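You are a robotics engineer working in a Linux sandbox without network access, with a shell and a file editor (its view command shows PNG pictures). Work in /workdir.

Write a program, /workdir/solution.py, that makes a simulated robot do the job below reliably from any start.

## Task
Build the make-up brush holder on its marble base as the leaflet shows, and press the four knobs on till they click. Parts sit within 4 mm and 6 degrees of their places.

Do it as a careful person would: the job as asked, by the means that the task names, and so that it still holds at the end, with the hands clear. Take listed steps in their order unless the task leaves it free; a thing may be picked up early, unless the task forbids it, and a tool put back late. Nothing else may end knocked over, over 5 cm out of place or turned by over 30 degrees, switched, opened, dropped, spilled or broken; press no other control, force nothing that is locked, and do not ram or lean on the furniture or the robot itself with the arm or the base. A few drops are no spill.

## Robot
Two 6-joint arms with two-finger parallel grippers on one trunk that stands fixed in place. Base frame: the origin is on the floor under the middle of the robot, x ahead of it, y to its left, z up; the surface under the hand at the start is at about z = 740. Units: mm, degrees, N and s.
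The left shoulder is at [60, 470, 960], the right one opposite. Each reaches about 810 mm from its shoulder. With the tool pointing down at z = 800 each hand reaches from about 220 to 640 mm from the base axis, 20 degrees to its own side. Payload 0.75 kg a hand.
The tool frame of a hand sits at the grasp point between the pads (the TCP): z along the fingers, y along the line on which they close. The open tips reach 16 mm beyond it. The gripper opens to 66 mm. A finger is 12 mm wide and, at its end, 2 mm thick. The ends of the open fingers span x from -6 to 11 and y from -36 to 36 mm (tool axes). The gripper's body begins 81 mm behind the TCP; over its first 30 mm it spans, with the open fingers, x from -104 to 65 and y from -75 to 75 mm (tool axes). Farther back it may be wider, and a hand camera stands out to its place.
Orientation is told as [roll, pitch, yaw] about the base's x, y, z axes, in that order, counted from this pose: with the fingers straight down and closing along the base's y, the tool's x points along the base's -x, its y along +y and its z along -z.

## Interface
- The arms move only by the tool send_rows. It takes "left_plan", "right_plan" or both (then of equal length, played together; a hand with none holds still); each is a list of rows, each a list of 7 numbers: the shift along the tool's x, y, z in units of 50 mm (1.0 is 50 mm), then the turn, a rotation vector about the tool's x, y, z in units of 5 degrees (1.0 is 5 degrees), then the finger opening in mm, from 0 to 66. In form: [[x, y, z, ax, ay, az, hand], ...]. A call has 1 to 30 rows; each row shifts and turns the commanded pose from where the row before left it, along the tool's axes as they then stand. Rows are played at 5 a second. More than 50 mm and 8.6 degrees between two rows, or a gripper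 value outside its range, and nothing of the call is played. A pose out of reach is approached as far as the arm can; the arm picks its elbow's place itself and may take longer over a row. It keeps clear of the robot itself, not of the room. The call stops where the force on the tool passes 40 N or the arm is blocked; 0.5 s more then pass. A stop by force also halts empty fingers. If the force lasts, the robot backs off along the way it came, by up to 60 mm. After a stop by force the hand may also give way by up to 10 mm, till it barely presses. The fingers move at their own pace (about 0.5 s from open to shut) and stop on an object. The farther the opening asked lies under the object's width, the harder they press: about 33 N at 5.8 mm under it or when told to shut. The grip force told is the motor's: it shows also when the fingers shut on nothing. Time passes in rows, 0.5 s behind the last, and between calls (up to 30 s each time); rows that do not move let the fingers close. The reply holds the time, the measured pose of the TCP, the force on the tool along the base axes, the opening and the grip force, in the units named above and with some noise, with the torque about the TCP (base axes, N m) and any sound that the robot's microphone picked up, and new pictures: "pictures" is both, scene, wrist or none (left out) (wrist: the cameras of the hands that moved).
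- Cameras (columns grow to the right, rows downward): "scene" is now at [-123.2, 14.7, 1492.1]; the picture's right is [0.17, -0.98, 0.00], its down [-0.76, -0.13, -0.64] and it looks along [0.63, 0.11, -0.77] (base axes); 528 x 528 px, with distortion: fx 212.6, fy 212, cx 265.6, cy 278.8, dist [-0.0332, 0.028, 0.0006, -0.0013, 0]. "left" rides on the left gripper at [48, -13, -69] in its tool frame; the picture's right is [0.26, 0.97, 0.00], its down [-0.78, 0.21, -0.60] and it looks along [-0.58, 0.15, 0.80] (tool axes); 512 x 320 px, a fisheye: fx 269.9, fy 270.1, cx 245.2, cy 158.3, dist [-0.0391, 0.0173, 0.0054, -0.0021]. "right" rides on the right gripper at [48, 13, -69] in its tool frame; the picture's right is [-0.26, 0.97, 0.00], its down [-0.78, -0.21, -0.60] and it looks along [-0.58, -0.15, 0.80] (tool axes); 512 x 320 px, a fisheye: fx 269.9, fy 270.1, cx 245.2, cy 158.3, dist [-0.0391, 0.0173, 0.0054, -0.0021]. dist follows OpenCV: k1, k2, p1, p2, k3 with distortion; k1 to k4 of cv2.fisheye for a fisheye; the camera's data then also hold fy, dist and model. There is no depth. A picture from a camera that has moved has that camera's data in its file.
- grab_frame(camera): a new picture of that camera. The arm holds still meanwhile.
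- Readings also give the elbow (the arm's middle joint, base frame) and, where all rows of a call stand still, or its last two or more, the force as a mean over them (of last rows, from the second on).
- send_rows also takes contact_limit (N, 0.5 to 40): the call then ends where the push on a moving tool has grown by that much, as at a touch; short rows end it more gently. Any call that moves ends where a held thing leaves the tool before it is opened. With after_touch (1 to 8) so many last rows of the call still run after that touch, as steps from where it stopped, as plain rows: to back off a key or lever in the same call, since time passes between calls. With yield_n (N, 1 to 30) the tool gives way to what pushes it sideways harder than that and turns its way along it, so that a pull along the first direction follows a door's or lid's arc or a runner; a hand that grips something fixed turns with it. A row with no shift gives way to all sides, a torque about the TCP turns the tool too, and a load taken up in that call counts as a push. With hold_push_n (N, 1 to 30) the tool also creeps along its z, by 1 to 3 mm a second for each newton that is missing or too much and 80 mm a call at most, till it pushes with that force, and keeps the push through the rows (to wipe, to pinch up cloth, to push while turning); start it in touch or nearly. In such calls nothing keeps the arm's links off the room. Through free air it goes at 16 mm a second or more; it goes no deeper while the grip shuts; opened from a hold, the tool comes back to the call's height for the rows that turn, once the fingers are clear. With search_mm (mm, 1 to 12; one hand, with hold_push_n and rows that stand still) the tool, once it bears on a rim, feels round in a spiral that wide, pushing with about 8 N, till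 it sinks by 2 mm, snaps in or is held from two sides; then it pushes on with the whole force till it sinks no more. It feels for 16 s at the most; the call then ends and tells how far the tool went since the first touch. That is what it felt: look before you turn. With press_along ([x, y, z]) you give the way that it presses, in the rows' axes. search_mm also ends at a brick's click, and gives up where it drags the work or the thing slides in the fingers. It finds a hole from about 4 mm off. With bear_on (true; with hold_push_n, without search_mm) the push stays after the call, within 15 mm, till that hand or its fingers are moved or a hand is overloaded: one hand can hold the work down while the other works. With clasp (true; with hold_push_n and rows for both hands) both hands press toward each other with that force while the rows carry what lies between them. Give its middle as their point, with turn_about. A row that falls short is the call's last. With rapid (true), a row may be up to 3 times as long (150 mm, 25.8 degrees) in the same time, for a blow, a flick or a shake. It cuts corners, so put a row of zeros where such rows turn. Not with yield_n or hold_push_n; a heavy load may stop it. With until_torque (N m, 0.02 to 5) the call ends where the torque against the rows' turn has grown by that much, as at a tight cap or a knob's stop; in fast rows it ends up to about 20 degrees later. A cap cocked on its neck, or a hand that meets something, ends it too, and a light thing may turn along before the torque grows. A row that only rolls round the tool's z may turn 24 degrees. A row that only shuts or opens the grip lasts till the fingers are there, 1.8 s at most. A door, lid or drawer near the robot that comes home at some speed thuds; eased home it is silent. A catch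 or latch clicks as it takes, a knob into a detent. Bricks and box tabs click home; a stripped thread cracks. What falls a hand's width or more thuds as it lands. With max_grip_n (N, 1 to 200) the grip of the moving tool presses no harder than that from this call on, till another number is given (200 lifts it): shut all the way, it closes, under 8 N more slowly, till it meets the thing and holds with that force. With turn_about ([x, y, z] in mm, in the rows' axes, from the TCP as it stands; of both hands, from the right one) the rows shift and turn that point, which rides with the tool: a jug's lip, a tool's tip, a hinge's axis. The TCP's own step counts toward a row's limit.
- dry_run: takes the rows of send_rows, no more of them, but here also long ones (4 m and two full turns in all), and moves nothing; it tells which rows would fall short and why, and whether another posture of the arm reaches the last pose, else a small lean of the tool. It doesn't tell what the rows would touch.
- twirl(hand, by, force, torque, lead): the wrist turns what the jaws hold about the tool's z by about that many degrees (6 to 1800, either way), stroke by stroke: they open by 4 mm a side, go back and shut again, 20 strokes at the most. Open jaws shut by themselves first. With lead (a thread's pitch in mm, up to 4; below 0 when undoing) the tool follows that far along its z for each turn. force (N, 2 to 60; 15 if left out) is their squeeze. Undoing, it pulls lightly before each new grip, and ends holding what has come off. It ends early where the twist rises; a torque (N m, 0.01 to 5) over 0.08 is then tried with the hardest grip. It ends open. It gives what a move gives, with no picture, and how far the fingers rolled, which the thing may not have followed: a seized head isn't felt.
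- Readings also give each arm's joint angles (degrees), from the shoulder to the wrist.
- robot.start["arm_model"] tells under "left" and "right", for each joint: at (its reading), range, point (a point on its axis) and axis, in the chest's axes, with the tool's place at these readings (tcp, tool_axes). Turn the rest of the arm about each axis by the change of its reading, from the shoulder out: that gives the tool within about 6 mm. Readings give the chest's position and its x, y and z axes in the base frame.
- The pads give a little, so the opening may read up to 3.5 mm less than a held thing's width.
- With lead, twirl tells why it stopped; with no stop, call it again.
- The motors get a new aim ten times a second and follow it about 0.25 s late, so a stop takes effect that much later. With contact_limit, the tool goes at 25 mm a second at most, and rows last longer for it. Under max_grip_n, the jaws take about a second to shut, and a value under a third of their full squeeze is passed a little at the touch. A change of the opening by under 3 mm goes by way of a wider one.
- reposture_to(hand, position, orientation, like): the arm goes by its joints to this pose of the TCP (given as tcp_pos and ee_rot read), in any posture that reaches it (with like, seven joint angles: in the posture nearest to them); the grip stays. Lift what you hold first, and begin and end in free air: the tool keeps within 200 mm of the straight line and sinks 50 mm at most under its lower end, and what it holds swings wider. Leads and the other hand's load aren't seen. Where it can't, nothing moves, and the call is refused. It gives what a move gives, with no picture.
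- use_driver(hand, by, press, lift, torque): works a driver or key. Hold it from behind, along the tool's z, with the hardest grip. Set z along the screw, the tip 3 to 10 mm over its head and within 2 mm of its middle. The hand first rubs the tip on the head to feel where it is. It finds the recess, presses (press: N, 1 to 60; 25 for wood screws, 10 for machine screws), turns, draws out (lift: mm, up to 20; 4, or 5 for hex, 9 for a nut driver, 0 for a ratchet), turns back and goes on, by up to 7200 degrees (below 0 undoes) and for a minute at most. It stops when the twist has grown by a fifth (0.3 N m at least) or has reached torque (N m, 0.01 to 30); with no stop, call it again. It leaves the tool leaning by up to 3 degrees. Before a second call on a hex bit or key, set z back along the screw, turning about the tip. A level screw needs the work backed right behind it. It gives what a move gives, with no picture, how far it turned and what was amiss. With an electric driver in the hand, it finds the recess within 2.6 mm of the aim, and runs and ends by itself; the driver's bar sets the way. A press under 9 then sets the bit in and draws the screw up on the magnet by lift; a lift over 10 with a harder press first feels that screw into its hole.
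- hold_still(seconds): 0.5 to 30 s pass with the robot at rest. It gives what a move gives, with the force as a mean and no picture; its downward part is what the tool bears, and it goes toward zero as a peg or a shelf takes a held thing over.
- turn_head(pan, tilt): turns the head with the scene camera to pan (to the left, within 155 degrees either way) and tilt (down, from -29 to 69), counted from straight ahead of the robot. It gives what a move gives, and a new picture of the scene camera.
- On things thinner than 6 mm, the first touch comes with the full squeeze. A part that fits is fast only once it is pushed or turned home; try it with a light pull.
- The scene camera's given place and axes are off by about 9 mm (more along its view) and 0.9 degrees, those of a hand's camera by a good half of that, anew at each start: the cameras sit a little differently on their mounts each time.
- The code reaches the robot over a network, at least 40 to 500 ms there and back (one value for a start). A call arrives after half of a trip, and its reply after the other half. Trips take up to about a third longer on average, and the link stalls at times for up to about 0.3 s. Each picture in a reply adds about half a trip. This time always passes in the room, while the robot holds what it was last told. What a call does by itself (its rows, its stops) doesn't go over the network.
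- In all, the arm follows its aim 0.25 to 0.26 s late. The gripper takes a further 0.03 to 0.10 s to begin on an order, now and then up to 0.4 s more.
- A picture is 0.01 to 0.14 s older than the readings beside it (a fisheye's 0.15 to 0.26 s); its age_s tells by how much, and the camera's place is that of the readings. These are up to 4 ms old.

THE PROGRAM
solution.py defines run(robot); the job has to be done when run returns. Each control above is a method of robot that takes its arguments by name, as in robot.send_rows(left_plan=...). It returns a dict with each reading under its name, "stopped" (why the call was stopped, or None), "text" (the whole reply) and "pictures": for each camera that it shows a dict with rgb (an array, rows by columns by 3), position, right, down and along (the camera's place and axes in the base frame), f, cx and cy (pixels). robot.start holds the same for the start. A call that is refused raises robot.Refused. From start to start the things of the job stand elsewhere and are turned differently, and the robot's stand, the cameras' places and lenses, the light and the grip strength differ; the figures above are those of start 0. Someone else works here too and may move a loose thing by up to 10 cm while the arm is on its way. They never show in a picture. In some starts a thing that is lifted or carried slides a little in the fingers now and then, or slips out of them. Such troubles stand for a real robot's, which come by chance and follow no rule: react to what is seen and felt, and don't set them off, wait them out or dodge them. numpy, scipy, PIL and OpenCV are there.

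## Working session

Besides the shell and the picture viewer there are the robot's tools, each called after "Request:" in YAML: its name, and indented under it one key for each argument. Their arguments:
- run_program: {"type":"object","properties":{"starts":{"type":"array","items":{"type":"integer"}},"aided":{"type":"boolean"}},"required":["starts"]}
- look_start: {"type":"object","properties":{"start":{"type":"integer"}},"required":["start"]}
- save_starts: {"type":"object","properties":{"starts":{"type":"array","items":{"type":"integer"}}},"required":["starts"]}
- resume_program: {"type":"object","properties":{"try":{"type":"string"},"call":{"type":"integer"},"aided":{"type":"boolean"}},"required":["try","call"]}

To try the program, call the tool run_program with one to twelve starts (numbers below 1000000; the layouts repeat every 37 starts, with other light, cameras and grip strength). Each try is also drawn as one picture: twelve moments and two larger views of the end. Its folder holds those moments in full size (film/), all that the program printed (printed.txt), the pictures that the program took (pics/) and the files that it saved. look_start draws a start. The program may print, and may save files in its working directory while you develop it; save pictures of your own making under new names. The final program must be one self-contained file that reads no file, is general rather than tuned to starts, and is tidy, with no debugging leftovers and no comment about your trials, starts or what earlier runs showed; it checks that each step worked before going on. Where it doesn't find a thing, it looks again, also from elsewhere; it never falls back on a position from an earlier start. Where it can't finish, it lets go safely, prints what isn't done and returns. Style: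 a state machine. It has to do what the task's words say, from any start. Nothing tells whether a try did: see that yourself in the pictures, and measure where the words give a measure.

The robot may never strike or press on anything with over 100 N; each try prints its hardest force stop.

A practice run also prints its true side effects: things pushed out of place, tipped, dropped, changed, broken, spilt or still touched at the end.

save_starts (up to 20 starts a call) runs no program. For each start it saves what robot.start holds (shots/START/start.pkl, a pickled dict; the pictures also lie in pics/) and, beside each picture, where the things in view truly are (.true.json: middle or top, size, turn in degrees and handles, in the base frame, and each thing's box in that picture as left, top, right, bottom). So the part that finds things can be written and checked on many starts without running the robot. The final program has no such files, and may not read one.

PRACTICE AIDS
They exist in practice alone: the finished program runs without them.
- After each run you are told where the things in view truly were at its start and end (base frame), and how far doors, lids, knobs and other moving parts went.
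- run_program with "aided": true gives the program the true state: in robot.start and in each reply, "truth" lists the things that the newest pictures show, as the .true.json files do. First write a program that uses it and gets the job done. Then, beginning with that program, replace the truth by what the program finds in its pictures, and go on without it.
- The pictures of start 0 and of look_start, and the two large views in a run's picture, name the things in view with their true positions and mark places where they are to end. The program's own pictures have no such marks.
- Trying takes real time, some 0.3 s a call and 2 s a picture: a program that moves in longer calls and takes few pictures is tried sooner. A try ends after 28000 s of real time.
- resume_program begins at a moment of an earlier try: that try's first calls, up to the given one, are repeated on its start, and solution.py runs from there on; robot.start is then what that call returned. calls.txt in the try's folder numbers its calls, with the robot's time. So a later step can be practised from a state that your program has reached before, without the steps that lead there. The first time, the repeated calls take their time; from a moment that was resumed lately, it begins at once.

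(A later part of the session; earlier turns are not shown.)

```bash
cd /workdir; cat src/g_fit.py
```

```text
# ---------------------------------------------------------------- seating a part

RAMP, SLIDE = 30.0, 0.0  # how far the teal divider is tilted to catch the white one
BASE_DOUBTS = [(k, k, 0, 0, 0, k) for k in (0.3, 2.5, 7.0)]
LEAN_DOUBTS = [(0.1, 0.1, 0.1, 0.5, 0.5, 0.2), (0.3, 0.3, 0.5, 2.0, 2.0, 0.6)]
SEAT_DOUBTS = {WHITE: [(0.2, 0.2, 0.2, k, 0.1, 0.2) for k in (1.0, 5.0)],
               FRAME: [(k, k, 0.3 * k, 0.2 * k, 0.2 * k, 0.4 * k) for k in (0.5, 2.5)],
               KNOB: [(k, k, k, 0, 0, 0) for k in (0.6, 2.0)]}


def confirm_seated(views, part):
    """Finds how a part stands in its seat; the white divider alone can lean far to either side."""
    shifts = [frame(R=turn([lean, 0, 0])) for lean in (-22, 22)] if part.kind is WHITE else []
    return confirm(views, part, SEAT_DOUBTS.get(part.kind, LEAN_DOUBTS), shifts=shifts)


def corner_pose(corner, tilt, inset, height):
    """A part tilted so that the given corner is lowest, and drawn back from that corner's walls."""
    sign = np.sign(corner[:2])
    return frame((*(-sign * inset), height)) @ about(corner, (-sign[1] * tilt[1], sign[0] * tilt[0], 0))


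def stray(attempt):
    """After the first attempts, each aims a little beside the place where the seat was seen."""
    return (attempt > 1) * 1.3 * np.array([np.cos(2.4 * attempt), np.sin(2.4 * attempt), 0])


class Fitter:
    """Brings the part in a hand into its seat. Poses are those of the part, in the seat's frame."""

    def __init__(self, hand, base, seat, mates, sights):
        self.hand, self.base, self.seat, self.mates, self.sights = hand, base, seat, mates, sights
        self.rig, self.part, self.kind, self.watcher = hand.rig, hand.load, hand.load.kind, hand.rig.other(hand)
        self.attempts = 0

    def world(self):
        return self.base.pose() @ self.seat

    def tool(self, X):
        return self.world() @ X @ inverse(self.part.local)

    def pose(self, body=None):
        return inverse(self.world()) @ (body or self.part).pose()

    def height(self, point=(0, 0, 0)):
        return apply(self.pose(), point)[2]

    def over(self, mate, height):
        """The place on the seat's floor under a point of a mate's axis."""
        return apply(self.pose(mate), (0, 0, height)) * (1, 1, 0)

    def held_end(self):
        return np.sign(inverse(self.part.local)[0, 3])

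    def engaged(self):
        return norm(self.pose()[:2, 3]) < 45 and self.height() < self.kind.entry + 20

    def towards_arm(self, axis):
        """1 if this axis of the seat points to the arm's shoulder, else -1."""
        return 1 if apply(inverse(self.world()), self.hand.chain.shoulder)[axis] > 0 else -1

    def seated(self):
        X, boxes = self.pose(), np.array(self.part.shape.boxes)
        foot = apply(X, corners_of(boxes[:, 0].min(0), boxes[:, 1].max(0) * (1, 1, 0)))
        return foot[:, 2].max() < self.kind.slack and norm(X[:2, 3]) < 4 and lean_of(X) < 6

    def watch(self, shun=None):
        """Sets the other hand to see the seat from the side that this hand's camera cannot judge."""
        poses = [self.tool(raised(self.kind.entry + 12)), self.tool(np.eye(4))]
        if self.kind is TEAL:
            poses.append(self.tool(astride(white_lean(self), 85, RAMP * np.sign(white_lean(self)), 0)))

        def merit(eye):
            across = abs(unit((eye - self.world()[:3, 3])[:2]) @ unit(poses[1][:2, 1]))
            return -2 * abs(across - 0.8) - (0 if shun is None else 4 * (norm(eye - shun) < 70))

        go_look(self.watcher, apply(self.world(), self.sights), 160, 38, poses, merit)

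    def look(self, slide=0.3):
        """Finds the base, the part in the fingers and its mates with both hands' cameras."""
        views = self.rig.look(self.watcher, self.hand)
        if not confirm(views, self.base, BASE_DOUBTS):
            raise Trouble("the base is not where it was")
        slides = [(k, 0.1, k, 0.2, k + 0.2, 0.2) for k in (slide, 3.0, 8.0)]
        if confirm(views, self.part, slides, self.hand.pose()) is False:
            raise Trouble(f"the {self.part.name} does not show in the fingers")
        for mate in self.mates:
            if confirm_seated(views, mate) is False and self.kind in (TEAL, PANE):
                raise Trouble(f"the {mate.name} does not show in its seat")

    def hover(self, X, point=(0, 0, 0), slack=0.8):
        self.hand.glide(self.tool(X), step=8)
        self.hand.settle(self.tool(X), apply(self.part.local, point), (slack, 1.2), tries=4)

    def press(self, *poses, step=1.5, push=(0, 0, 0)):
        self.hand.glide(*map(self.tool, poses), step=step, push=self.world()[:3, :3] @ push, free=False)

    def trace(self, poses):
        """Goes through the poses, one a row."""
        self.hand.play([self.hand.angles(self.tool(X)) for X in poses], free=False)

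    def lift(self, height):
        self.press(raised(height - self.height()) @ self.pose(), step=4)

    def drag(self, X, corner, way, depth):
        """Pushes a corner that rests on a rim ever harder towards its place in pose X. True if it dropped in."""
        rim = self.height(corner)
        X = raised(rim - depth - apply(X, corner)[2]) @ X
        for force in (0.5, 1.1, 1.8, 2.6):
            self.press(X, step=9, push=force * unit(way))
            if self.height(corner) < rim - 1.6:
                return True
            if (apply(self.pose(), corner) - apply(X, corner)) @ unit(way) > 2.5:
                break
        return False

    def find_slot(self, slot, corner, tilt, inset, aside):
        """Rests the low corner of a rolled plate beside a slot and draws it across. True if it dropped in."""
        def pose(offset, height):
            return slot @ corner_pose(corner, (tilt, 8), np.array([inset, offset]), height)

        self.hover(pose(aside, 2.5), corner, 1.0)
        self.press(pose(aside, -2))
        return self.drag(pose(0, 0), corner, corner[1] * slot[:3, 1], 3.2)


def seat_white(f, attempt):
    """One end goes into the groove and slides home; then the other end comes down."""
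    end = np.array([38.5 * f.held_end(), 0, 0])
    if f.height() < GROOVE_DEPTH + 2:
        f.lift(GROOVE_DEPTH + 6)
    if not f.find_slot(raised(GROOVE_DEPTH), end + (0, PLATE_HALF * (-1) ** attempt, 0), 4, 3, 2.3 + attempt // 2 % 2):
        return False
    f.press(corner_pose(end, (4, 0), -1, -0.5), corner_pose(end, (0, 0), -1, -2), step=2, push=0.6 * unit(end))
    f.press(raised(-3))
    return True


def lean_white(f):
    """The white divider cannot stand by itself: it is leant as far as its groove allows, so that it does not fall there."""
    leaning = frame(R=turn([-10 * f.towards_arm(1), 0, 0]))
    f.press(leaning @ raised(-2), step=4)
    return leaning


def white_lean(f):
    return np.degrees(np.arcsin(f.over(f.mates[0], 80)[0] / 80))


def astride(lean, height, tilt, aside, off=0.0):
    """The teal divider, tilted, with the mouth of its slot at a height on a leaning white one."""
    return frame(R=turn([0, lean, 0])) @ frame((off, aside, height), turn([0, tilt - lean, 0]))


def catch_white(f, attempt):
    """The tilted lower edge is a ramp along which the white divider's top slides into the slot. True if it did."""
    way, aside = np.sign(white_lean(f)), 5.0 * f.towards_arm(1)
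    for height in (87, 84):
        off = -way * (2.0, 0.7, 3.0)[attempt % 3]
        f.hover(astride(white_lean(f), height, way * RAMP, aside * (1 + SLIDE), off), slack=height - 83.3)
        if height > 85:
            f.look()
    f.press(astride(white_lean(f), 78.5, way * RAMP, aside * (1 + SLIDE), off))
    f.press(astride(way * 5, 77, way * RAMP, aside), step=2)
    f.press(astride(way * 5, 75, way * 5, aside), step=5)
    caught = norm(f.pose()[[0, 2], 3]) < 77.7
    if caught:
        f.press(astride(way * 3, 66, way * 3, aside), astride(0, 44, 0, aside), step=3)
    else:
        f.press(astride(way * 11, 78.5, way * 11, aside), astride(way * 11, 87, way * 11, aside), step=2)
    white, = f.mates
    white.put(f.base, f.seat @ astride(0, 0, 0, 0) @ frame(R=turn([0, 11 * way * (not caught), 0])) @ inverse(f.seat) @ white.seat, SEAT_DOUBTS[WHITE][0])
    return caught


def seat_teal(f, attempt):
    """Its slot takes the white divider by the top edge and stands it up; then the slots meet, and down it goes."""
    if f.height() > 60:
        if not catch_white(f, attempt):
            return False
        f.look()
    if f.height() > 37:
        if not f.find_slot(raised(40), np.array([0, -PLATE_HALF * f.towards_arm(1), 40]), 0, 0, 1.8 + attempt % 3):
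            return False
        f.press(raised(32), step=2)
        f.press(raised(9), step=3)
    end = np.array([38.5 * f.held_end(), 0, 0])
    for swing in (0, 1.5, 2.5):
        def pose(inset, height, tilt, k):
            return frame(yaw=swing * np.sin(0.75 * k)) @ corner_pose(end, (tilt, 0), inset, height)

        f.press(pose(0.5, GROOVE_DEPTH + 1, 1, 0))
        steps = np.linspace(0, 1, 14 if swing else 5)[1:]
        f.trace([pose(0.5, 4 - 5 * t, 1, 17 * t) for t in steps] + [pose(-0.5, -1 - 2 * t, 1 - t, 17 * t) for t in steps])
        f.press(raised(-4))
        if f.seated():
            return True
    return False


def seat_post(f, attempt):
    """The lowest corner goes in first and slides into the socket's corner; then the post is stood up."""
    wrist = unit(apply(inverse(f.world()), backed(f.hand.pose(), Chain.HAND)[:3, 3])[:2])
    things = f.rig.obstacles(f.part)

    def merit(corner):
        T = f.tool(corner_pose(corner, (6, 6), 0, SOCKET_DEPTH))
        return corner[:2] @ wrist + 2 * min(ease(f.hand, T), 8) + 3 * min(room(f.hand, T, f.hand.width, things), 4)

    corner = sorted(square(POST_HALF, 0, (POST_HALF,)), key=merit, reverse=True)[attempt % 3 == 2]

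    def pose(inset, height, tilt=6):
        return frame(stray(attempt)) @ corner_pose(corner, (tilt, tilt), inset, SOCKET_DEPTH + height)

    if f.height() < SOCKET_DEPTH + 2:
        f.lift(SOCKET_DEPTH + 5)
    f.hover(pose(3.2, 3), corner, 1.0)
    f.press(pose(3.2, -3.5))
    if not f.drag(pose(-0.5, 0), corner, corner, 4) and f.height(corner) > SOCKET_DEPTH - 3.5:
        return False
    f.press(pose(-1.2, -8, 3), step=2, push=0.6 * unit(corner))
    f.press(raised(3), raised(-2.5), step=2)
    return True


def seat_pane(f, attempt):
    """One corner goes into a post's groove, then the other; then the pane slides down."""
    end = np.array([39.5 * f.held_end(), 0, 0])

    def tops():
        return sorted((f.over(post, POST_BODY) for post in f.mates), key=lambda top: top[0])

    def mouth():
        first, second = tops()
        return frame((first + second) / 2 + POST_TOP * UP, yaw=bearing(second - first))

    def pose(inset, height, tilt, yaw=0.0):
        return mouth() @ about(end, (0, 0, yaw)) @ corner_pose(end, (tilt, 0), inset, height)

    if f.height() < POST_TOP + 3:
        f.lift(POST_TOP + 6)
    if f.height() > POST_TOP + 12:
        f.hover(pose(0.3, 21, 0), end, 1.0)
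        f.hover(pose(0.7, 3, 3), end, 1.0)
        f.look()
    if attempt % 3 < 2:
        f.hover(pose(0.7, 2.5, 3), end, 0.5)
        f.press(pose(0.7, -4.5, 3))
    else:
        f.find_slot(mouth(), end + (0, PLATE_HALF * (-1) ** attempt, 0), 3, 0.7, 1.8)
    if f.height(end) > POST_TOP - 1.8:
        return False
    for yaw in (0, 0.7, -0.7):
        f.press(pose(-0.6, -4, 3, yaw), pose(-0.6, -6.5, 0, yaw), step=1)
        if f.height() < POST_TOP - 3:
            break
        f.press(pose(0, -4, 4.5))
    else:
        return False
    f.press(raised(62), step=3)
    f.look()
    if norm(np.subtract(*tops())) > 2 * PITCH + 2.6:
        return False
    for height in (44, 26, 10, -3):
        f.press(raised(height), step=4.5)
        if f.height() > max(height, 0) + 5:
            return False
    return True


def slip_over(f, pins, attempt):
    """Lowers a part with holes onto pins whose middle is given by a function. True if it went on."""
    entry = f.kind.entry
    if f.height() < entry + 2:
        f.lift(entry + 4)
    if not attempt:
        f.hover(frame(pins() + (entry + 3) * UP), slack=1.2)
        f.look()
    middle = pins() + stray(attempt)
    f.hover(frame(middle + (entry + 3) * UP), slack=0.7)
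    f.press(frame(middle + (entry - 7) * UP))
    if f.height() > entry - 4:
        f.trace([frame(middle + (k / 9 * np.cos(k), k / 9 * np.sin(k), entry - 7)) for k in range(19)])
    if f.height() > entry - 4:
        return False
    f.press(frame(pins() - 3 * UP), step=2)
    return True


def seat_frame(f, attempt):
    return slip_over(f, lambda: np.mean([f.over(post, POST_HEIGHT) for post in f.mates], 0), attempt)


def clicked(rig):
    return rig.sounds.rfind("snap") > rig.sounds.rfind("pop")


def seat_knob(f, attempt):
    """The knob goes over the pin that stands out of the frame, and is pressed till it clicks."""
    def pin():
        holes = apply(f.pose(f.mates[0]), square(PITCH, 0, (PITCH,))) * (1, 1, 0)
        return min(holes, key=norm)

    if clicked(f.rig) or slip_over(f, pin, attempt):
        for force in (3, 6, 10, 15):
            if not clicked(f.rig):
                f.press(frame(pin() - 3 * UP), push=-force * UP)
    return clicked(f.rig)


ROUTINES = {WHITE: seat_white, TEAL: seat_teal, POST: seat_post, PANE: seat_pane, FRAME: seat_frame, KNOB: seat_knob}
```

```bash
cd /workdir; cat src/h_job.py; cat tmp/dbg.py; cat tmp/v1.py; cat tmp/sub.py tmp/s.py tmp/ck.py tmp/t20.py; cat dev/build.py
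```

```text
# ---------------------------------------------------------------- where the base should stand

def strain(rig, places):
    """How hard the arms find it to reach all seats of a base at these places (x, y, yaw)."""
    terms = []
    for hand, askew_cost, limit, scale in ((rig.left, -0.8, 490, 25), (rig.right, 1.1, 610, 40)):
        x, y = (places[:, :2] - hand.chain.shoulder[:2]).T
        askew = abs(wrap(places[:, 2] - np.degrees(np.arctan2(y, x)), 90))
        terms.append(np.maximum(np.hypot(x, y) + askew_cost * askew - limit, 0) / scale)
    return np.hypot(*terms)


def inset_in(outline, points):
    """How far the points lie inside a convex outline that runs anticlockwise."""
    along = unit(np.roll(outline, -1, 0) - outline)
    inward = np.c_[-along[:, 1], along[:, 0]]
    return (points @ inward.T - (outline * inward).sum(1)).min(-1)


def off_path(points, start, ends):
    """The distances of points from the lines that lead from a start to each end."""
    way = ends - start
    t = np.clip((points - start) @ way.T / (np.square(way).sum(1) + 1e-9), 0, 1)
    return np.linalg.norm(points[:, None] - start - t[..., None] * way, axis=-1)


def plan_slide(rig, base, goal):
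    """The hand and the grasp, on a free socket's wall, with which the base can be slid to the goal."""
    things, options = rig.obstacles(base), []
    path = [base.pose(), *between(base.pose(), goal, 50, 15)]
    for hand, (cost, grasp) in itertools.product(rig.hands, BASE.grasps):
        spare = min(15, *(ease(hand, T @ grasp) for T in path))
        trailing = norm((path[0] @ grasp)[:2, 3] - goal[:2, 3]) - norm(path[0][:2, 3] - goal[:2, 3])
        if spare > 1:
            options.append((cost - spare + 0.15 * trailing, len(options), hand, grasp))
    for _, _, hand, grasp in sorted(options)[:20]:
        if min(room(hand, backed(T @ grasp, back), 18, things) for T in path for back in (0, 40)) > 4:
            return hand, grasp
    return None


def base_goals(rig, base, table, knobs):
    """Poses to which the base can be slid, better than its own and best first, with the knobs in the way."""
    here = np.r_[base.place()[:2], yaw_of(base.pose())]
    places = np.array(list(itertools.product(range(250, 560, 10), range(-30, 230, 10), here[2] + np.arange(-28, 29, 7))))
    spots = np.reshape([knob.place()[:2] for knob in knobs], (-1, 2))
    in_way = off_path(spots, here[:2], places[:, :2]) < 105
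    cost = (strain(rig, places) ** 2 + np.linalg.norm(places[:, :2] - here[:2], axis=1) / 300
            + abs(places[:, 2] - here[2]) / 100 + 0.5 * in_way.sum(0))
    cost[inset_in(table, places[:, :2]) < 72] = np.inf
    fixtures = [thing for thing in rig.obstacles() if not isinstance(thing, Part)]
    rim = square(BASE_HALF, -12, np.linspace(-60, 45, 8))
    needed = min(10.0, clearance(apply(base.pose(), rim), fixtures) - 1)
    for k in np.argsort(cost)[:(cost < strain(rig, here[None])[0] ** 2 - 0.3).sum()]:
        goal = frame((*places[k, :2], base.place()[2]), yaw=places[k, 2])
        if all(clearance(apply(T, rim), fixtures, 12) >= needed for T in between(base.pose(), goal, 20, 7)[::-1]):
            yield goal, [knob for knob, near in zip(knobs, in_way[:, k]) if near]


# ---------------------------------------------------------------- the job

ORDER = [WHITE, TEAL] + [POST] * 4 + [PANE] * 4 + [FRAME] + [KNOB] * 4
SURVEY = [("left", 280, 330, 0), ("left", 280, 110, 0), ("right", 280, -330, 0), ("right", 280, -110, 0),
          ("right", 390, -220, 0), ("right", 390, -430, 0), ("right", 330, -60, 30), ("left", 390, 220, 0),
          ("left", 330, 60, -30), ("left", 390, 430, 0), ("right", 250, -220, -40), ("right", 420, -130, 50)]


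class Build:
    """The job as a state machine: each state is a method that returns the next state."""

    MOST_ATTEMPTS, MOST_SETBACKS = 14, 7

    def __init__(self, robot):
        self.rig = rig = Rig(robot)
        self.base, self.leaflet = Part(rig, BASE), rig.add("leaflet", leaflet_shape())
        self.rack, self.board = rig.add("rack", RACK), rig.add("board", BOARD)
        self.parts = [Part(rig, kind) for kind in ORDER]
        for slot, plate in enumerate(self.of(TEAL) + self.of(WHITE) + self.of(PANE)):
            plate.stow(self.rack, frame((0, 40 * slot, 13)), [1.2, 0.7, 0.3, 1.5, 0.1, 0.5])
        for y, post in zip((84, 28, -28, -84), self.of(POST)):
            post.stow(self.board, frame((0, y, 12)), [0.4, 0.4, 0.3, 0.3, 0.3, 1.0])
        self.of(FRAME)[0].stow(self.board, frame((-100, 55, 21)), [1.0, 1.0, 0.3, 0.1, 0.1, 1.0])
        self.table, self.leaflet_score = np.zeros((0, 2)), 0.5
        self.part = self.hand = self.fitter = self.trouble = None
        self.slides = self.setbacks = 0

    def run(self):
        state = self.wake
        while state:
            try:
                state = state()
            except (Trouble, self.rig.robot.Refused) as trouble:
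                self.trouble, self.setbacks = trouble, self.setbacks + 1
                if state == self.finish:
                    state = self.report
                elif state == self.give_up:
                    state = self.finish
                else:
                    state = self.recover if self.setbacks <= self.MOST_SETBACKS else self.give_up

    # What is known

    def of(self, kind):
        return [part for part in self.parts if part.kind is kind]

    def built(self, kind):
        return [part for part in self.of(kind) if part.seat is not None]

    def loose(self, kind):
        return [part for part in self.of(kind) if part.seat is None and part.found()]

    def due(self):
        """The sort of part that the leaflet asks for next."""
        return next((part.kind for part in self.parts if part.seat is None), None)

    def members(self, holder):
        return [part for part in self.parts if part.parent is holder and part.placed]

    def vacancy(self, kind, hand):
        """The next seat for a part (as poses in the base's frame), its mates and the points to watch."""
        posts = self.built(POST)
        if kind is WHITE:
            return [frame(-GROOVE_DEPTH * UP, yaw=yaw) for yaw in QUARTERS], [], [(-37, 0, 6), (37, 0, 6), (0, 0, 40)]
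        if kind is TEAL:
            white, = self.built(WHITE)
            return [white.seat @ frame(yaw=yaw) for yaw in (90, 270)], [white], [(0, 0, z) for z in (6, 40, 80)]
        if kind is FRAME:
            return [frame(POST_TOP * UP, yaw=yaw) for yaw in QUARTERS], posts, square(PITCH, 18, (PITCH,))
        free = [place for place in square(PITCH, 0, (0 if kind is PANE else PITCH,))
                if all(norm(part.seat[:2, 3] - place[:2]) > 9 for part in self.built(kind))]
        place = max(free, key=lambda place: norm(apply(self.base.pose(), place) - hand.chain.shoulder))
        if kind is POST:
            return [frame(place - SOCKET_DEPTH * UP, yaw=yaw) for yaw in QUARTERS], [], [(0, 0, 13), (0, 0, 32)]
        if kind is PANE:
            mates = [post for post in posts if norm(post.seat[:2, 3] - place[:2]) < 50]
            return [frame(place, yaw=bearing(place) + yaw) for yaw in (90, 270)], mates, [(-38, 0, 85), (38, 0, 85)]
        top = place + (POST_TOP + FRAME_HEIGHT + 1) * UP
        return [frame(top, yaw=yaw) for yaw in range(0, 360, 20)], self.built(FRAME), [(0, 0, 8), (0, 0, 25)]

    # Looking round

    def take_in(self, hand):
        """Notes all that the hand's camera shows of the table and of the things not yet found."""
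        if not hand.calibrated:
            self.rig.calibrate(hand)
        view, = self.rig.look(hand)
        colours = Colours(view, self.rig.woods)
        for holder in (self.base, self.board, self.rack):
            edged = [body for body in (holder, *self.members(holder)) if len(body.shape.rows)]
            if edged and holder.placed:
                view.fit(edged, need=0.45, least=12)
            elif edged:
                locate(colours, holder, self.members(holder), BASE_HEIGHT * (holder is self.base))
        dots = self.leaflet.shape.dots + (0, 0, TABLE_Z, 0, 0)
        for place in colours.spot(dots, lambda places: abs(places[:, 2]) < 50, self.leaflet_score)[:1]:
            self.leaflet.put(None, frame((*place[:2], TABLE_Z), yaw=place[2]), np.zeros(6))
            self.leaflet_score = colours.score(dots, place[None])[0]
        bare = np.r_[self.table, colours.table()].astype(np.float32)
        self.table = cv2.convexHull(bare)[:, 0].astype(float) if len(bare) else self.table
        self.note_knobs(colours)

    def note_knobs(self, colours):
        taken = [knob for knob in self.of(KNOB) if knob.parent is not None]
        for xy in colours.knobs(KNOB.shape):
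            on_board = self.board.placed and clearance(np.array([(*xy, TABLE_Z + 4)]), [self.board]) < 0
            place = np.array([*xy, TABLE_Z + 9 * on_board])
            others = [thing for thing in self.rig.obstacles() if thing not in self.of(KNOB) or thing in taken]
            free = [knob for knob in self.of(KNOB) if knob not in taken]
            apart = [norm(knob.place() - place) if knob.placed else 32 for knob in free]
            if free and min(apart) <= 32 and not blocked(colours.view.camera.place(), place[None] + 14 * UP, others)[0]:
                taken.append(free[int(np.argmin(apart))])
                taken[-1].put(None, frame(place), [6, 6, 0.5, 0, 0, 0])

    def missing(self):
        """What has to be found before the job can go on."""
        wanted = [self.base] + [part for part in self.parts if part.seat is None and part.kind is not KNOB]
        return [part for part in wanted if not part.found()] or (self.due() is KNOB and not self.loose(KNOB))

    def refind(self, thing):
        """Looks down on the place of a thing that may have been moved."""
        place, yaw = thing.place(), yaw_of(thing.pose())
        hand = min((hand for hand in self.rig.hands if not hand.load), key=lambda hand: norm(hand.chain.shoulder - place))
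        members = self.members(thing)
        middle = np.mean([body.place() for body in members or [thing]], 0)
        go_look(hand, middle + 20 * UP, 300, 58)
        view, = self.rig.look(hand)
        colours = Colours(view, self.rig.woods)
        if thing in self.of(KNOB):
            thing.placed = False
            self.note_knobs(colours)
        else:
            def near(places):
                return (np.linalg.norm(places[:, :2] - place[:2], axis=1) < 170) & (abs(wrap(places[:, 2] - yaw)) < 44)

            thing.placed = bool(locate(colours, thing, members, BASE_HEIGHT * (thing is self.base), near))
            if thing is self.base:
                self.note_knobs(colours)

    # The states

    def wake(self):
        for hand in self.rig.hands:
            hand.jump(rest_pose(hand))
        return self.survey

    def survey(self):
        """Looks over the table, and from further places while something is missing."""
        for number, (side, x, y, heading) in enumerate(SURVEY):
            if not self.missing() and (number > 3 or self.part):
                return self.place_base
            hand = getattr(self.rig, side)
            hand.opening = 66.0
            travel(hand, frame((x, y, TABLE_Z + 280), hand_axes(heading)))
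            self.take_in(hand)
        if self.missing():
            raise Trouble("a part was not found")
        return self.place_base

    def place_base(self):
        """Slides the base to where both arms reach all of it, unless it stands well enough."""
        rig, base = self.rig, self.base
        if strain(rig, np.array([[*base.place()[:2], yaw_of(base.pose())]]))[0] < 0.9 or self.slides > 5:
            return self.fetch
        for goal, knobs in itertools.islice(base_goals(rig, base, self.table, self.loose(KNOB)), 25):
            plan = plan_slide(rig, base, goal)
            if plan:
                self.slides += 1
                if knobs:
                    self.move_knob(knobs[0], goal)
                else:
                    self.slide_base(*plan, goal)
                return self.survey
        return self.fetch

    def slide_base(self, hand, grasp, goal):
        base = self.part = self.base
        self.hand = hand
        reach_for(hand, base, grasp, 18.0, 15)
        close_on(hand, base)
        base.join(hand.tool)
        hand.glide(goal @ inverse(base.local), step=7, free=False)
        self.leave_base()
        self.refind(base)

    def leave_base(self):
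        T = self.base.pose()
        self.base.put(None, frame((*T[:2, 3], TABLE_Z + BASE_HEIGHT), yaw=yaw_of(T)), [5, 5, 0.4, 0.15, 0.15, 6])
        let_go(self.hand)

    def move_knob(self, knob, goal):
        """Stands a knob on a free spot, off the base's way to the goal and in reach of both hands if it can."""
        rig = self.rig
        spots = TABLE_CELLS[::2, ::2].reshape(-1, 3)
        spots = spots[(inset_in(self.table, spots[:, :2]) > 30)
                      & (off_path(spots[:, :2], self.base.place()[:2], goal[None, :2, 3])[:, 0] > 145)]
        left, right = (np.linalg.norm(spots - hand.chain.shoulder, axis=1) for hand in rig.hands)
        spots = spots[np.argsort(np.maximum(left - 620, 0) + 3 * np.maximum(right - 620, 0))]
        for spot in itertools.islice((s for s in spots if clearance(s[None] + 5 * UP, rig.obstacles(knob), 60) > 45), 0, 60, 4):
            seats = [frame(spot, yaw=yaw) for yaw in range(0, 360, 40)]
            hand = max(rig.hands, key=lambda hand: plan_move(hand, knob, seats)[0])
            _, grasp, index = plan_move(hand, knob, seats)
            if grasp is not None:
                self.part, self.hand, self.fitter = knob, hand, None
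                pick(hand, knob, grasp)
                return set_down(hand, seats[index])
        raise Trouble("no free spot for a knob")

    def fetch(self):
        """Picks up the part that is due, with the hand and the grasp that suit its seat best."""
        kind = self.due()
        if kind is None:
            return self.inspect
        options = []
        for part in sorted(self.loose(kind), key=lambda part: part.parent is not self.base):
            for hand in self.rig.hands:
                seats, mates, sights = self.vacancy(kind, hand)
                score, grasp, index = plan_move(hand, part, [self.base.pose() @ seat for seat in seats])
                if grasp is not None:
                    options.append((score, part, hand, grasp, seats[index], mates, sights))
            if options and kind is not KNOB:
                break
        if not options and kind is KNOB:
            self.setbacks += 1
            self.move_knob(self.loose(KNOB)[0], self.base.pose())
            return self.fetch if self.setbacks <= self.MOST_SETBACKS else self.give_up
        if not options:
            raise Trouble(f"the {kind.name} or its seat is out of reach")
        _, self.part, self.hand, grasp, *target = max(options, key=lambda option: option[0])
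        self.fitter = None
        pick(self.hand, self.part, grasp)
        self.fitter = Fitter(self.hand, self.base, *target)
        self.rig.sounds = ""
        self.fitter.watch()
        return self.carry

    def carry(self):
        f = self.fitter
        if not f.engaged():
            travel(f.hand, f.tool(raised(f.kind.entry + 12)))
        f.look(slide=2.0)
        return self.seat

    def seat(self):
        """Makes one attempt to seat the part, and looks at what came of it."""
        f = self.fitter
        if f.attempts >= self.MOST_ATTEMPTS:
            self.trouble = f"the {f.kind.name} would not go in"
            return self.give_up
        f.attempts += 1
        home = ROUTINES[f.kind](f, f.attempts - 1)
        f.look(slide=0.8)
        return self.release if (home if f.kind is KNOB else f.seated() and (home or f.kind is not WHITE)) else self.seat

    def release(self):
        f = self.fitter
        resting = f.seat @ lean_white(f) if f.kind is WHITE else f.seat
        f.part.seat = f.seat
        f.part.put(self.base, resting, SEAT_DOUBTS.get(f.kind, LEAN_DOUBTS)[0 if f.kind is WHITE else -1])
        let_go(f.hand)
        return self.check

    def check(self):
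        """Sees that the part has stayed in its seat."""
        f = self.fitter
        f.hand.grip(66.0, 2)
        views = self.rig.look(f.watcher, f.hand)
        if not confirm(views, self.base, BASE_DOUBTS):
            raise Trouble("the base is not where it was")
        if confirm_seated(views, f.part) is False:
            raise Trouble(f"the {f.part.name} does not show in its seat")
        if f.kind is TEAL:
            confirm_seated(views, f.mates[0])
        self.setbacks, self.fitter = 0, None
        return self.survey

    def recover(self):
        """After a setback: keeps what is still held, and finds the things concerned again."""
        hand, part, f = self.hand, self.part, self.fitter
        if hand and hand.load is self.base:
            self.leave_base()
        elif hand and hand.load and hand.holds(part.kind):
            if f is None:
                set_down(hand, frame((*part.place()[:2], TABLE_Z))) if part.home is None else self.put_back()
                return self.survey
            if "base" in str(self.trouble):
                self.refind(self.base)
                self.base.placed = True
            f.watch(shun=f.watcher.camera.place())
            return self.carry
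        elif hand and hand.load:
            part.put(*part.home) if part.home else part.put(None, frame((*part.place()[:2], TABLE_Z)), np.zeros(6))
            let_go(hand)
        for hand in self.rig.hands:
            if room(hand, hand.pose(), hand.width, self.rig.obstacles()) < 15:
                let_go(hand)
        if part and part.placed:
            self.refind(part.parent or part)
        self.fitter = None
        return self.survey

    def put_back(self):
        holder, local, _ = self.part.home
        set_down(self.hand, holder.pose() @ local)
        self.part.put(*self.part.home)

    def inspect(self):
        return self.finish

    def give_up(self):
        """Puts a part that is still held back where it came from."""
        hand, f = self.hand, self.fitter
        if hand and hand.load is self.base:
            self.leave_base()
        elif hand and hand.load:
            if f and f.engaged():
                f.lift(f.kind.entry + 12)
            self.put_back() if self.part.home else set_down(hand, shifted(self.base.pose(), (-100, 0, -BASE_HEIGHT)))
        return self.finish

    def finish(self):
        for hand in self.rig.hands:
            hand.opening = 66.0 if hand.load is None else hand.opening
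            rest(hand)
        return self.report

    def report(self):
        left = [part.name for part in self.parts if part.seat is None]
        print(f"Not done ({self.trouble}): " + ", ".join(left) if left else "The holder is built.")


def run(robot):
    Build(robot).run()
import pickle,time,sys,types,io,os,traceback
np.set_printoptions(precision=1,suppress=True,linewidth=200)
LOG=[];ROBOT=[None];CALL0=[0];DRY=[0];NV=[0]
_F=open('log.txt','w')
def note(*a):print(*a,file=_F,flush=True)
def ncall():return CALL0[0]+len(LOG)+DRY[0]
def now():return '[%d %.0fs]'%(ncall(),LOG[-1]['reply']['t'] if LOG else 0)
_call=Rig.call
def _logged(self,name,**a):
    r=_call(self,name,**a)
    LOG.append(dict(n=ncall()+1,name=name,args=a,reply={k:v for k,v in r.items() if k!='pictures'},aim={h.side:h.aim for h in self.hands},pose={h.side:h.pose() for h in self.hands}))
    if r.get('heard') or r['stopped']:note(now(),'HEARD',r.get('heard'),'STOP',r['stopped'])
    for h in self.hands:
        if h.load and r[h.side+'_gripper_force']<12:note(now(),'WEAK',h.load.name,r[h.side+'_gripper_force'],h.width,h.pose()[:3,3])
    return r
Rig.call=_logged
class _P(pickle.Pickler):
    def persistent_id(self,o):
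        if o is ROBOT[0]:return 'robot'
        if isinstance(o,type) and o.__module__==__name__:return 'c:'+o.__name__
        if isinstance(o,Kind):return 'c:'+[k for k in('BASE','WHITE','TEAL','POST','PANE','FRAME','KNOB') if globals()[k] is o][0]
        if isinstance(o,BaseException):return 's:'+str(o)
class _U(pickle.Unpickler):
    def persistent_load(self,i):return ROBOT[0] if i=='robot' else i[2:] if i[0]=='s' else globals()[i[2:]]
def checkpoint(obj,name):
    _P(open('ck_%04d.pkl'%ncall(),'wb')).dump((obj,name,ncall(),NV[0]))
def restore(path):
    obj,name,CALL0[0],NV[0]=_U(open(path,'rb')).load();return obj,name
_can=Hand.can_play
def _cp(self,a):
    DRY[0]+=1;ok=_can(self,a)
    if not ok:note('  dry run refused',self.side,self.chain.forward(a[-1])[:3,3])
    return ok
Hand.can_play=_cp
def variant(tag):
    os.makedirs('/tmp/var',exist_ok=True)
    for k in range(99):
        try:os.mkdir('/tmp/var/%s_%d'%(tag,k));return k
        except FileExistsError:pass
def draw(view,s=2):
    im=cv2.resize(view.pic['rgb'][...,::-1].copy(),None,fx=s,fy=s,interpolation=cv2.INTER_CUBIC)
    if view.fitted:
        uv,n,c,share,sl=view.edges(view.fitted)
        for p,sh in zip(uv,share):cv2.circle(im,tuple(int(v) for v in ((p+.5)*s-.5)*16),10,(0,255,0) if sh>0.04 else (255,128,0),-1,cv2.LINE_AA,4)
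    cv2.imwrite('v%03d.jpg'%view.nv,im[::-1,::-1])
_look=Rig.look
def _llook(self,*hands):
    vs=_look(self,*hands)
    for v,h in zip(vs,hands):v.nv=NV[0];NV[0]+=1;v.who=h.side[0];v.fitted=[];draw(v)
    return vs
Rig.look=_llook
FITS=[];SEEN=[]
_fit=View.fit
def _lfit(self,bodies,*a,**k):
    ok=_fit(self,bodies,*a,**k)
    if bodies[0].name=='tool':note('calib',ok,'%.2f'%self.support);return ok
    self.fitted+=[b for b in bodies if b not in self.fitted]
    FITS.append('%s%s%.2f/%d'%(self.who,':' if ok else '!',self.support,self.exposed));return ok
View.fit=_lfit
_confirm=confirm
def confirm(views,body,*a,**k):
    FITS.clear();r=_confirm(views,body,*a,**k)
    SEEN.append('%s %s %s;'%(body.name.split()[0][:5],{True:'',False:'ABSENT',None:'hid'}[r],' '.join(FITS)));SEEN[0]=SEEN[0] if SEEN[0][0]=='v' else 'v%d '%views[0].nv+SEEN[0]
    for v in views:draw(v)
    return r
def flush():
    if SEEN:note('      ',*SEEN);SEEN.clear()
_locate=locate
def locate(c,body,*a,**k):
    FITS.clear();r=_locate(c,body,*a,**k);draw(c.view);flush();note('   locate v%d'%c.view.nv,body.name,r,*FITS,*((body.place(),round(yaw_of(body.pose()))) if r else ()));return r
def foff(f,p=(0,0,0)):return np.r_[apply(f.pose(),p)-p,turn_of(f.pose()[:3,:3])].round(1)
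def logged(cls,name,after):
    old=getattr(cls,name)
    def new(self,*a,**k):
        r=old(self,*a,**k);flush();note(now(),name,*after(self,r,a));return r
    setattr(cls,name,new)
def spread(b,o):
    A=adjoint(inverse(b.pose()))@(b.slope()-o.slope());return np.sqrt(np.maximum(np.diag(A@b.belief.cov@A.T),0))
for _n in('look','hover','press','trace'):logged(Fitter,_n,lambda f,r,a,n=_n:(foff(f),)+((spread(f.part,f.base)[:3],*[twist_of(inverse(m.seat)@m.local) for m in f.mates[:2]]) if n=='look' else ()))
logged(Build,'note_knobs',lambda b,r,a:[k.place()[:2].round() for k in b.loose(KNOB)])
logged(Build,'slide_base',lambda b,r,a:(a[0].side,'goal',a[2][:2,3],round(yaw_of(a[2]))))
logged(Build,'move_knob',lambda b,r,a:(a[0].place(),))
_pick=pick
def pick(hand,part,g):
    note(now(),'pick',part.name,hand.side,part.place(),'tilt',round(lean_of(g@frame(R=DOWN))));_pick(hand,part,g);flush()
def wrap_state(name):
    old=getattr(Build,name)
    def new(self):
        flush();note(now(),'==',name,*([self.fitter.kind.name,self.fitter.attempts] if name in('seat','release') else []))
        if name in('fetch','carry','recover','place_base'):checkpoint(self,name)
        try:r=old(self)
        except Exception as e:flush();note(now(),'TROUBLE',repr(e));raise
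        if name=='check':flush();note('   left at',twist_of(inverse(self.part.seat)@self.part.local))
        return r
    setattr(Build,name,new)
for _n in STATES if 'STATES' in globals() else ('wake','survey','place_base','fetch','carry','seat','release','check','recover','inspect','give_up','finish','rescue'):
    if hasattr(Build,_n):wrap_state(_n)
RESUME=None
def run(robot):
    ROBOT[0]=robot
    try:
        if RESUME:
            b,name=restore(RESUME);b.wake=getattr(b,name)
            for h in b.rig.hands:h.read(robot.start)
        else:b=Build(robot)
        b.run()
    except Exception:flush();note(traceback.format_exc()[-900:]);print('CRASH')
    finally:pickle.dump(LOG,open('log.pkl','wb'));note(now(),'END cpu %.0f'%time.process_time())
_run=run
def run(robot):
    global RAMP,SLIDE
    v=variant('v18');RAMP,SLIDE=[(30,0),(30,1.6),(20,1.6)][v%3];note('VARIANT',RAMP,SLIDE)
    _run(robot)
def sub(path,a,b):
    path='/workdir/'+path;s=open(path).read();assert s.count(a)>=1,(path,a);open(path,'w').write(s.replace(a,b,1))
def cut(path,a,b,new):
    path='/workdir/'+path;s=open(path).read();i=s.index(a);j=s.index(b,i) if b else len(s);open(path,'w').write(s[:i]+new+s[j:])
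import sys,re,glob
# one line per run: attempts per part, troubles
for d in sorted(glob.glob('runs/%s_start*'%sys.argv[1]),key=lambda s:int(s.split('start')[1])):
    out=[];last=None
    for l in open(d+'/log.txt'):
        t=re.match(r'\[(\d+) (\d+)s\] (.*)',l)
        if l.startswith('VARIANT'):out.append(l.strip())
        if 'Traceback' in l or 'Error' in l:out.append('CRASH '+l.strip()[:80])
        if not t:continue
        n,s,r=t.groups();o=None
        if r.startswith('== release'):w=r.split();o={'white':'W','teal':'T','post':'P','pink':'p','top':'F','knob':'K'}[w[2]]+w[-1]
        elif r.startswith('TROUBLE'):o='<%s>'%r[17:-2].replace('the ','')[:44]
        elif r.startswith('WEAK'):o='WEAK'
        elif r.startswith('HEARD') and 'snap' not in r:o=r[:60]
        elif r.startswith('slide_base'):o='slide'
        elif r.startswith('move_knob'):o='mk'
        elif r.startswith('== rescue'):o='rescue'
        elif r.startswith('END'):o='END %ss'%s
        if o and o==last and o[0] in '<W' and len(o)>3:out[-1]+='+'
        elif o:out.append(o+('@'+n if o[0] in '<H' or o=='WEAK' else ''));last=o
    print(d[5:],' '.join(out))
import sys,os,glob,pickle;sys.path.insert(0,'/workdir')
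os.chdir('/workdir/tmp')
import solution as S
from solution import *
class Fake:
    Refused=type('Refused',(Exception,),{})
    def dry_run(self,**k):return {'text':'every row is in reach'}
S.ROBOT[0]=Fake()
def load(run,n):
    fs=sorted(glob.glob(f'/workdir/runs/{run}/ck_*.pkl'));f=[f for f in fs if int(f[-8:-4])<=n][-1]
    b,name=S.restore(f);print(f[-11:],name);return b
from ck import *
print(pickle.load(open('/workdir/shots/0/start.pkl','rb'))['arm_model']['right']['range'])
for run,n in(('018_start4',125),('018_start1',123),('018_start3',169),('018_start19',196)):
    b=load(run,n);f=b.fitter;h=f.hand;o=f.watcher
    G=f.tool(raised(f.kind.entry+12));th=b.rig.obstacles(h.load)
    print(h.pose()[:3,3],G[:3,3],h.chain.q,h.angles(G),o.pose()[:3,3])
    for T in(h.pose(),G):print([(t.name,round(room(h,T,h.width,[t],h.load),1)) for t in th if room(h,T,h.width,[t],h.load)<20],arm_gap(arm_spheres(h,T),arm_spheres(o,o.pose())))
    p=route(h,G);print(p and len(p))
    if p:print(np.array(p)[::3])
import sys,glob
parts=sorted(glob.glob('/workdir/src/*.py'))
s=''.join(open(p).read() for p in parts)
open('/workdir/dev/core.py','w').write(s)
if len(sys.argv)>1:
    open('/workdir/solution.py','w').write(s+''.join('\n\n'+open(p).read() for p in sys.argv[1:] if p!='final'))
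```

```bash
cd /workdir; ls runs/018_start5 | head -20; ls runs/018_start5/film; python tmp/s.py 018; ls shots | head -40; ls start0/pics
```

```text
calls.txt
ck_0016.pkl
ck_0032.pkl
ck_0043.pkl
ck_0068.pkl
ck_0079.pkl
ck_0109.pkl
ck_0120.pkl
ck_0138.pkl
ck_0150.pkl
ck_0165.pkl
ck_0176.pkl
ck_0193.pkl
ck_0203.pkl
ck_0239.pkl
ck_0249.pkl
ck_0278.pkl
ck_0290.pkl
ck_0312.pkl
ck_0322.pkl
00_0s.png
01_34s.png
02_70s.png
03_103s.png
04_148s.png
05_215s.png
06_334s.png
07_468s.png
08_613s.png
09_721s.png
10_845s.png
11_962s.png
018_start1 VARIANT 30 1.6 slide W1 <white divider does not show in its seat>@82++ T2 <no free way for right arm>@122+++++++ END 279s
018_start2 VARIANT 20 1.6 mk slide <a part was not found>@87+++++++ END 465s
018_start3 VARIANT 30 0 <knob is not where it was>@19 slide W1 slide <white divider does not show in its seat>@115 T2 P1 <no free way for right arm>@168+++++++ END 295s
018_start4 VARIANT 20 1.6 <knob is not where it was>@19 slide W1 <white divider does not show in its seat>@93+ T2 <no free way for right arm>@127+++++++ END 236s
018_start5 VARIANT 30 0 slide W2 T1 P1 P1 P1 P3 p1 p1 p1 p1 F1 <knob is not where it was>@418 K1 K1 <knob is not where it was>@481+++++ K1 <no free spot for a knob>@539 <a part was not found>@580 <no free spot for a knob>@583 <a part was not found>@623 <no free spot for a knob>@626 END 962s
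018_start19 VARIANT 30 1.6 W1 <white divider does not show in its seat>@44 T1 <post is not where it was>@88++++ P1 <no free way for right arm>@195+++++++ END 355s
0
1
10
11
12
13
14
15
16
17
18
19
2
3
4
5
6
7
8
9
000_left.json
000_left.png
000_right.json
000_right.png
000_scene.json
000_scene.png
```

View /workdir/start0/pics/000_scene.png

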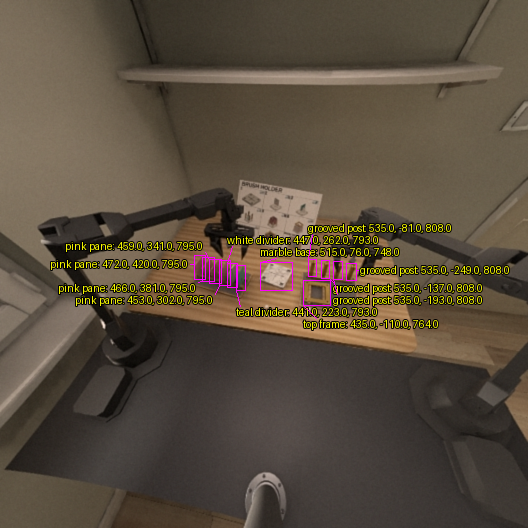

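```bash
cd /workdir; ls runs/018_start5 | grep -v -E '^(ck_|v[0-9])'; ls runs | tail; grep -n -E "^\[(4[0-9][0-9]|5[0-9][0-9]) " runs/018_start5/log.txt | head -100
```

```text
calls.txt
film
film.png
log.pkl
log.txt
pics
printed.txt
solution.py
016_start4
017_start0
017_start19
017_start4
018_start1
018_start19
018_start2
018_start3
018_start4
018_start5
311:[402 599s] hover [-0.6 -0.2 19.8 -0.1 -0.2  0.1]
313:[403 600s] look [-0.6 -0.4 19.9 -0.1 -0.2  0.1] [0.2 0.2 0.2] [-0.3 -0.2  0.2  0.3 -0.1 -0. ] [ 0.1  0.1  0.5 -0.1  0.  -0.4]
314:[406 603s] hover [-0.5 -0.2 20.8  0.1  0.1 -0. ]
315:[407 605s] press [-1.1 -0.2 11.9  0.2 -0.2  0. ]
316:[408 607s] press [ 0.1  0.6  1.3  0.3 -0.2 -0. ]
318:[409 608s] look [ 0.3  0.7  1.1 -0.  -0.  -0.1] [0.2 0.2 0.2] [-0.3 -0.2  0.2  0.1 -0.1 -0. ] [ 0.1  0.   0.5 -0.3  0.1 -0.4]
319:[409 608s] == release top frame 1
320:[412 613s] == check
323:[414 615s] == survey
324:[414 615s] == place_base
325:[414 615s] == fetch
326:[414 615s] pick knob right [ 467.9 -316.3  740. ] tilt 32
328:[418 627s] TROUBLE Trouble('the knob is not where it was')
329:[418 627s] == recover
330:[421 633s] note_knobs [584. 105.] [ 479. -308.] [ 611. -183.] [590. -17.]
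331:[421 633s] == survey
332:[421 633s] == place_base
333:[421 633s] == fetch
334:[421 633s] pick knob right [ 479.4 -308.1  740. ] tilt 32
336:[431 650s] == carry
338:[434 656s] look [ 2.9  0.7 22.5 -0.1 -0.3 -0.5] [0.7 2.3 2.2] [ 0.9  0.8  0.9 -0.   0.  -0.1]
339:[434 656s] == seat knob 0
340:[437 659s] hover [ 0.4  1.4 12.6  0.   0.1  0. ]
342:[438 660s] look [ 0.6  0.5 12.  -0.9  0.2 -0.1] [0.5 0.9 0.5] [ 0.9  0.5  0.8 -0.1  0.  -0.2]
343:[441 663s] hover [ 0.8  0.9 12.5  0.   0.1 -0.3]
344:[442 665s] press [ 0.2  0.   2.4  0.3  0.1 -0.2]
345:[443 666s] HEARD snap STOP None
346:[443 666s] press [ 0.1  2.2  1.4  0.4 -0.1  0.1]
348:[444 667s] look [ 0.8  2.9  1.2  0.7 -0.1 -0. ] [0.5 0.9 0.4] [ 1.6  0.8  1.1  0.1  0.1 -0.2]
349:[444 667s] == release knob 1
350:[447 672s] == check
353:[449 675s] == survey
354:[449 675s] == place_base
355:[449 675s] == fetch
356:[449 675s] pick knob right [ 611.1 -182.9  740. ] tilt 25
358:[462 694s] == carry
360:[465 699s] look [ 1.3 -0.8 16.9 -0.3  0.2 -0.2] [0.9 0.5 0.6] [-0.2  0.   0.9  0.1  0.  -0.1]
361:[465 699s] == seat knob 0
362:[467 701s] hover [-0.1 -0.7 12.9 -0.  -0.3 -0.1]
364:[468 702s] look [-0.3 -0.3 12.6  0.  -0.  -0.1] [0.8 0.4 0.5] [-0.5  0.   0.9  0.1 -0.  -0. ]
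365:[469 703s] hover [ 0.1  0.1 13.5 -0.1 -0.   0.3]
366:[470 705s] press [-0.5 -0.5  5.1 -0.1 -0.  -0. ]
367:[471 707s] press [ 0.5  0.1  1.2  0.1 -0.4  0. ]
368:[472 708s] HEARD snap STOP None
369:[472 708s] press [ 0.5 -0.4  0.1 -0.1 -0.5  0. ]
371:[473 709s] look [-0.2 -0.4  0.5 -0.6  1.   0.1] [0.8 0.4 0.5] [-0.7 -0.2  0.9  0.1 -0.   0. ]
372:[473 709s] == release knob 1
373:[476 713s] == check
376:[478 715s] == survey
377:[478 715s] == place_base
378:[478 715s] == fetch
379:[478 715s] pick knob left [583.9 105.2 740. ] tilt 32
381:[481 722s] TROUBLE Trouble('the knob is not where it was')
382:[481 722s] == recover
383:[484 726s] note_knobs [591. 123.] [594.  -4.]
384:[484 726s] == survey
385:[484 726s] == place_base
386:[484 726s] == fetch
387:[484 726s] pick knob left [591.2 123.4 740. ] tilt 32
389:[487 730s] TROUBLE Trouble('the knob is not where it was')
390:[487 730s] == recover
391:[490 734s] note_knobs [591. 124.] [595.  -5.]
392:[490 734s] == survey
393:[490 734s] == place_base
394:[490 734s] == fetch
395:[490 734s] pick knob left [591.2 124.2 740. ] tilt 32
397:[493 738s] TROUBLE Trouble('the knob is not where it was')
398:[493 738s] == recover
399:[496 742s] note_knobs [590. 123.] [596.  -5.]
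400:[496 742s] == survey
401:[496 742s] == place_base
402:[496 742s] == fetch
403:[496 742s] pick knob left [590.1 123.2 740. ] tilt 32
405:[499 746s] TROUBLE Trouble('the knob is not where it was')
406:[499 746s] == recover
407:[502 750s] note_knobs [593. 123.] [596.  -5.]
408:[502 750s] == survey
409:[502 750s] == place_base
410:[502 750s] == fetch
411:[502 750s] pick knob left [592.5 123.4 740. ] tilt 32
413:[505 754s] TROUBLE Trouble('the knob is not where it was')
414:[505 754s] == recover
415:[508 758s] note_knobs [591. 124.] [595.  -5.]
416:[508 758s] == survey
417:[508 758s] == place_base
418:[508 758s] == fetch
419:[508 758s] pick knob left [590.6 124.  740. ] tilt 32
421:[511 762s] TROUBLE Trouble('the knob is not where it was')
422:[511 762s] == recover
423:[514 766s] note_knobs [592. 124.] [595.  -4.]
424:[514 766s] == survey
425:[514 766s] == place_base
426:[514 766s] == fetch
427:[514 766s] pick knob left [591.5 123.8 740. ] tilt 32
429:[525 781s] == carry
431:[528 786s] look [-0.6  1.6 21.4 -0.1 -0.  -0.3] [0.9 0.4 0.5] [-0.6 -0.3  0.9  0.1 -0.   0.2]
432:[528 786s] == seat knob 0
433:[529 787s] hover [ 0.8  0.  13.5 -0.   0.   0.4]
435:[530 788s] look [ 0.8 -0.3 13.4 -0.1  0.1  0.5] [0.8 0.4 0.4] [-0.6 -0.3  1.   0.  -0.   0.3]
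436:[531 789s] hover [ 0.6 -0.4 13.4  0.3 -0.  -0.2]
```

View /workdir/runs/018_start5/film/11_962s.png

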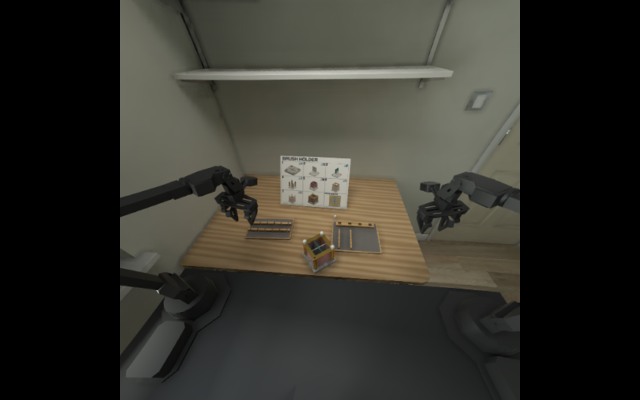

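```bash
cd /workdir; grep -n -E "knob (ABSENT|hid| )" runs/018_start5/log.txt | sed -n 1,40p | cut -c1-200
```

```text
327:       v123 knob hid r!0.18/4 r!0.04/5;
335:       v125 knob  r:0.64/4; knob  r:0.65/5;
337:       v127 marbl  l:0.69/18 r!0.00/0; knob hid l!0.00/1 r!0.28/3 l!0.00/1 r!0.25/3 l!0.00/1 r!0.24/3; top  l:0.71/28 r:0.69/21;
341:       v129 marbl  l:0.68/18 r!0.00/0; knob  l!0.00/1 r:0.34/3 l!0.00/1 r!0.36/3 l!0.00/1 r!0.36/3; top  l:0.69/25 r:0.67/20;
347:       v131 marbl  l:0.59/18 r!0.00/0; knob  l!0.00/0 r:0.49/3 l!0.00/0 r:0.50/3 l!0.00/0 r:0.50/3; top  l:0.67/18 r:0.66/16;
351:       v133 marbl  l:0.75/18 r!0.00/0; knob  l:0.86/3 r:0.80/5;
357:       v135 knob  r:0.59/7; knob  r:0.57/7;
359:       v137 marbl  l:0.68/18 r!0.00/0; knob  l!0.00/1 r!0.00/3 l!0.00/1 r!0.00/3 l!0.00/1 r:0.56/3; top  l:0.66/30 r:0.74/22;
363:       v139 marbl  l:0.70/18 r!0.00/1; knob  l!0.00/2 r:0.65/3 l!0.00/2 r:0.65/3 l!0.00/2 r:0.65/3; top  l:0.68/28 r:0.74/22;
370:       v141 marbl  l:0.70/18 r!0.00/1; knob  l!0.00/2 r:0.69/3 l!0.00/2 r:0.65/3 l!0.00/2 r:0.67/3; top  l:0.67/26 r:0.78/21;
374:       v143 marbl  l:0.68/18 r!0.00/1; knob  l:0.65/7 r:0.73/7;
380:       v145 knob ABSENT l!0.06/6 l!0.06/7;
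388:       v147 knob ABSENT l!0.29/6 l!0.30/6;
396:       v149 knob ABSENT l!0.28/6 l!0.29/6;
404:       v151 knob ABSENT l!0.29/6 l!0.29/6;
412:       v153 knob ABSENT l!0.29/6 l!0.29/6;
420:       v155 knob ABSENT l!0.28/6 l!0.30/6;
428:       v157 knob  l:0.30/6 l!0.32/6; knob  l:0.35/7 l!0.37/7;
430:       v159 marbl  r:0.73/18 l!0.00/0; knob  r!0.00/2 l:0.65/3 r!0.00/2 l:0.64/3 r!0.00/2 l:0.65/3; top  r:0.70/27 l:0.64/34;
434:       v161 marbl  r:0.74/18 l!0.00/0; knob  r!0.00/1 l:0.70/3 r!0.00/1 l:0.70/3 r!0.00/1 l:0.69/3; top  r:0.67/26 l:0.59/31;
440:       v163 marbl  r:0.70/18 l!0.00/0; knob  r!0.00/1 l:0.78/3; top  r:0.65/23 l:0.59/31;
444:       v165 marbl  r:0.77/18 l!0.00/0; knob  r:0.80/6 l:0.74/6;
```

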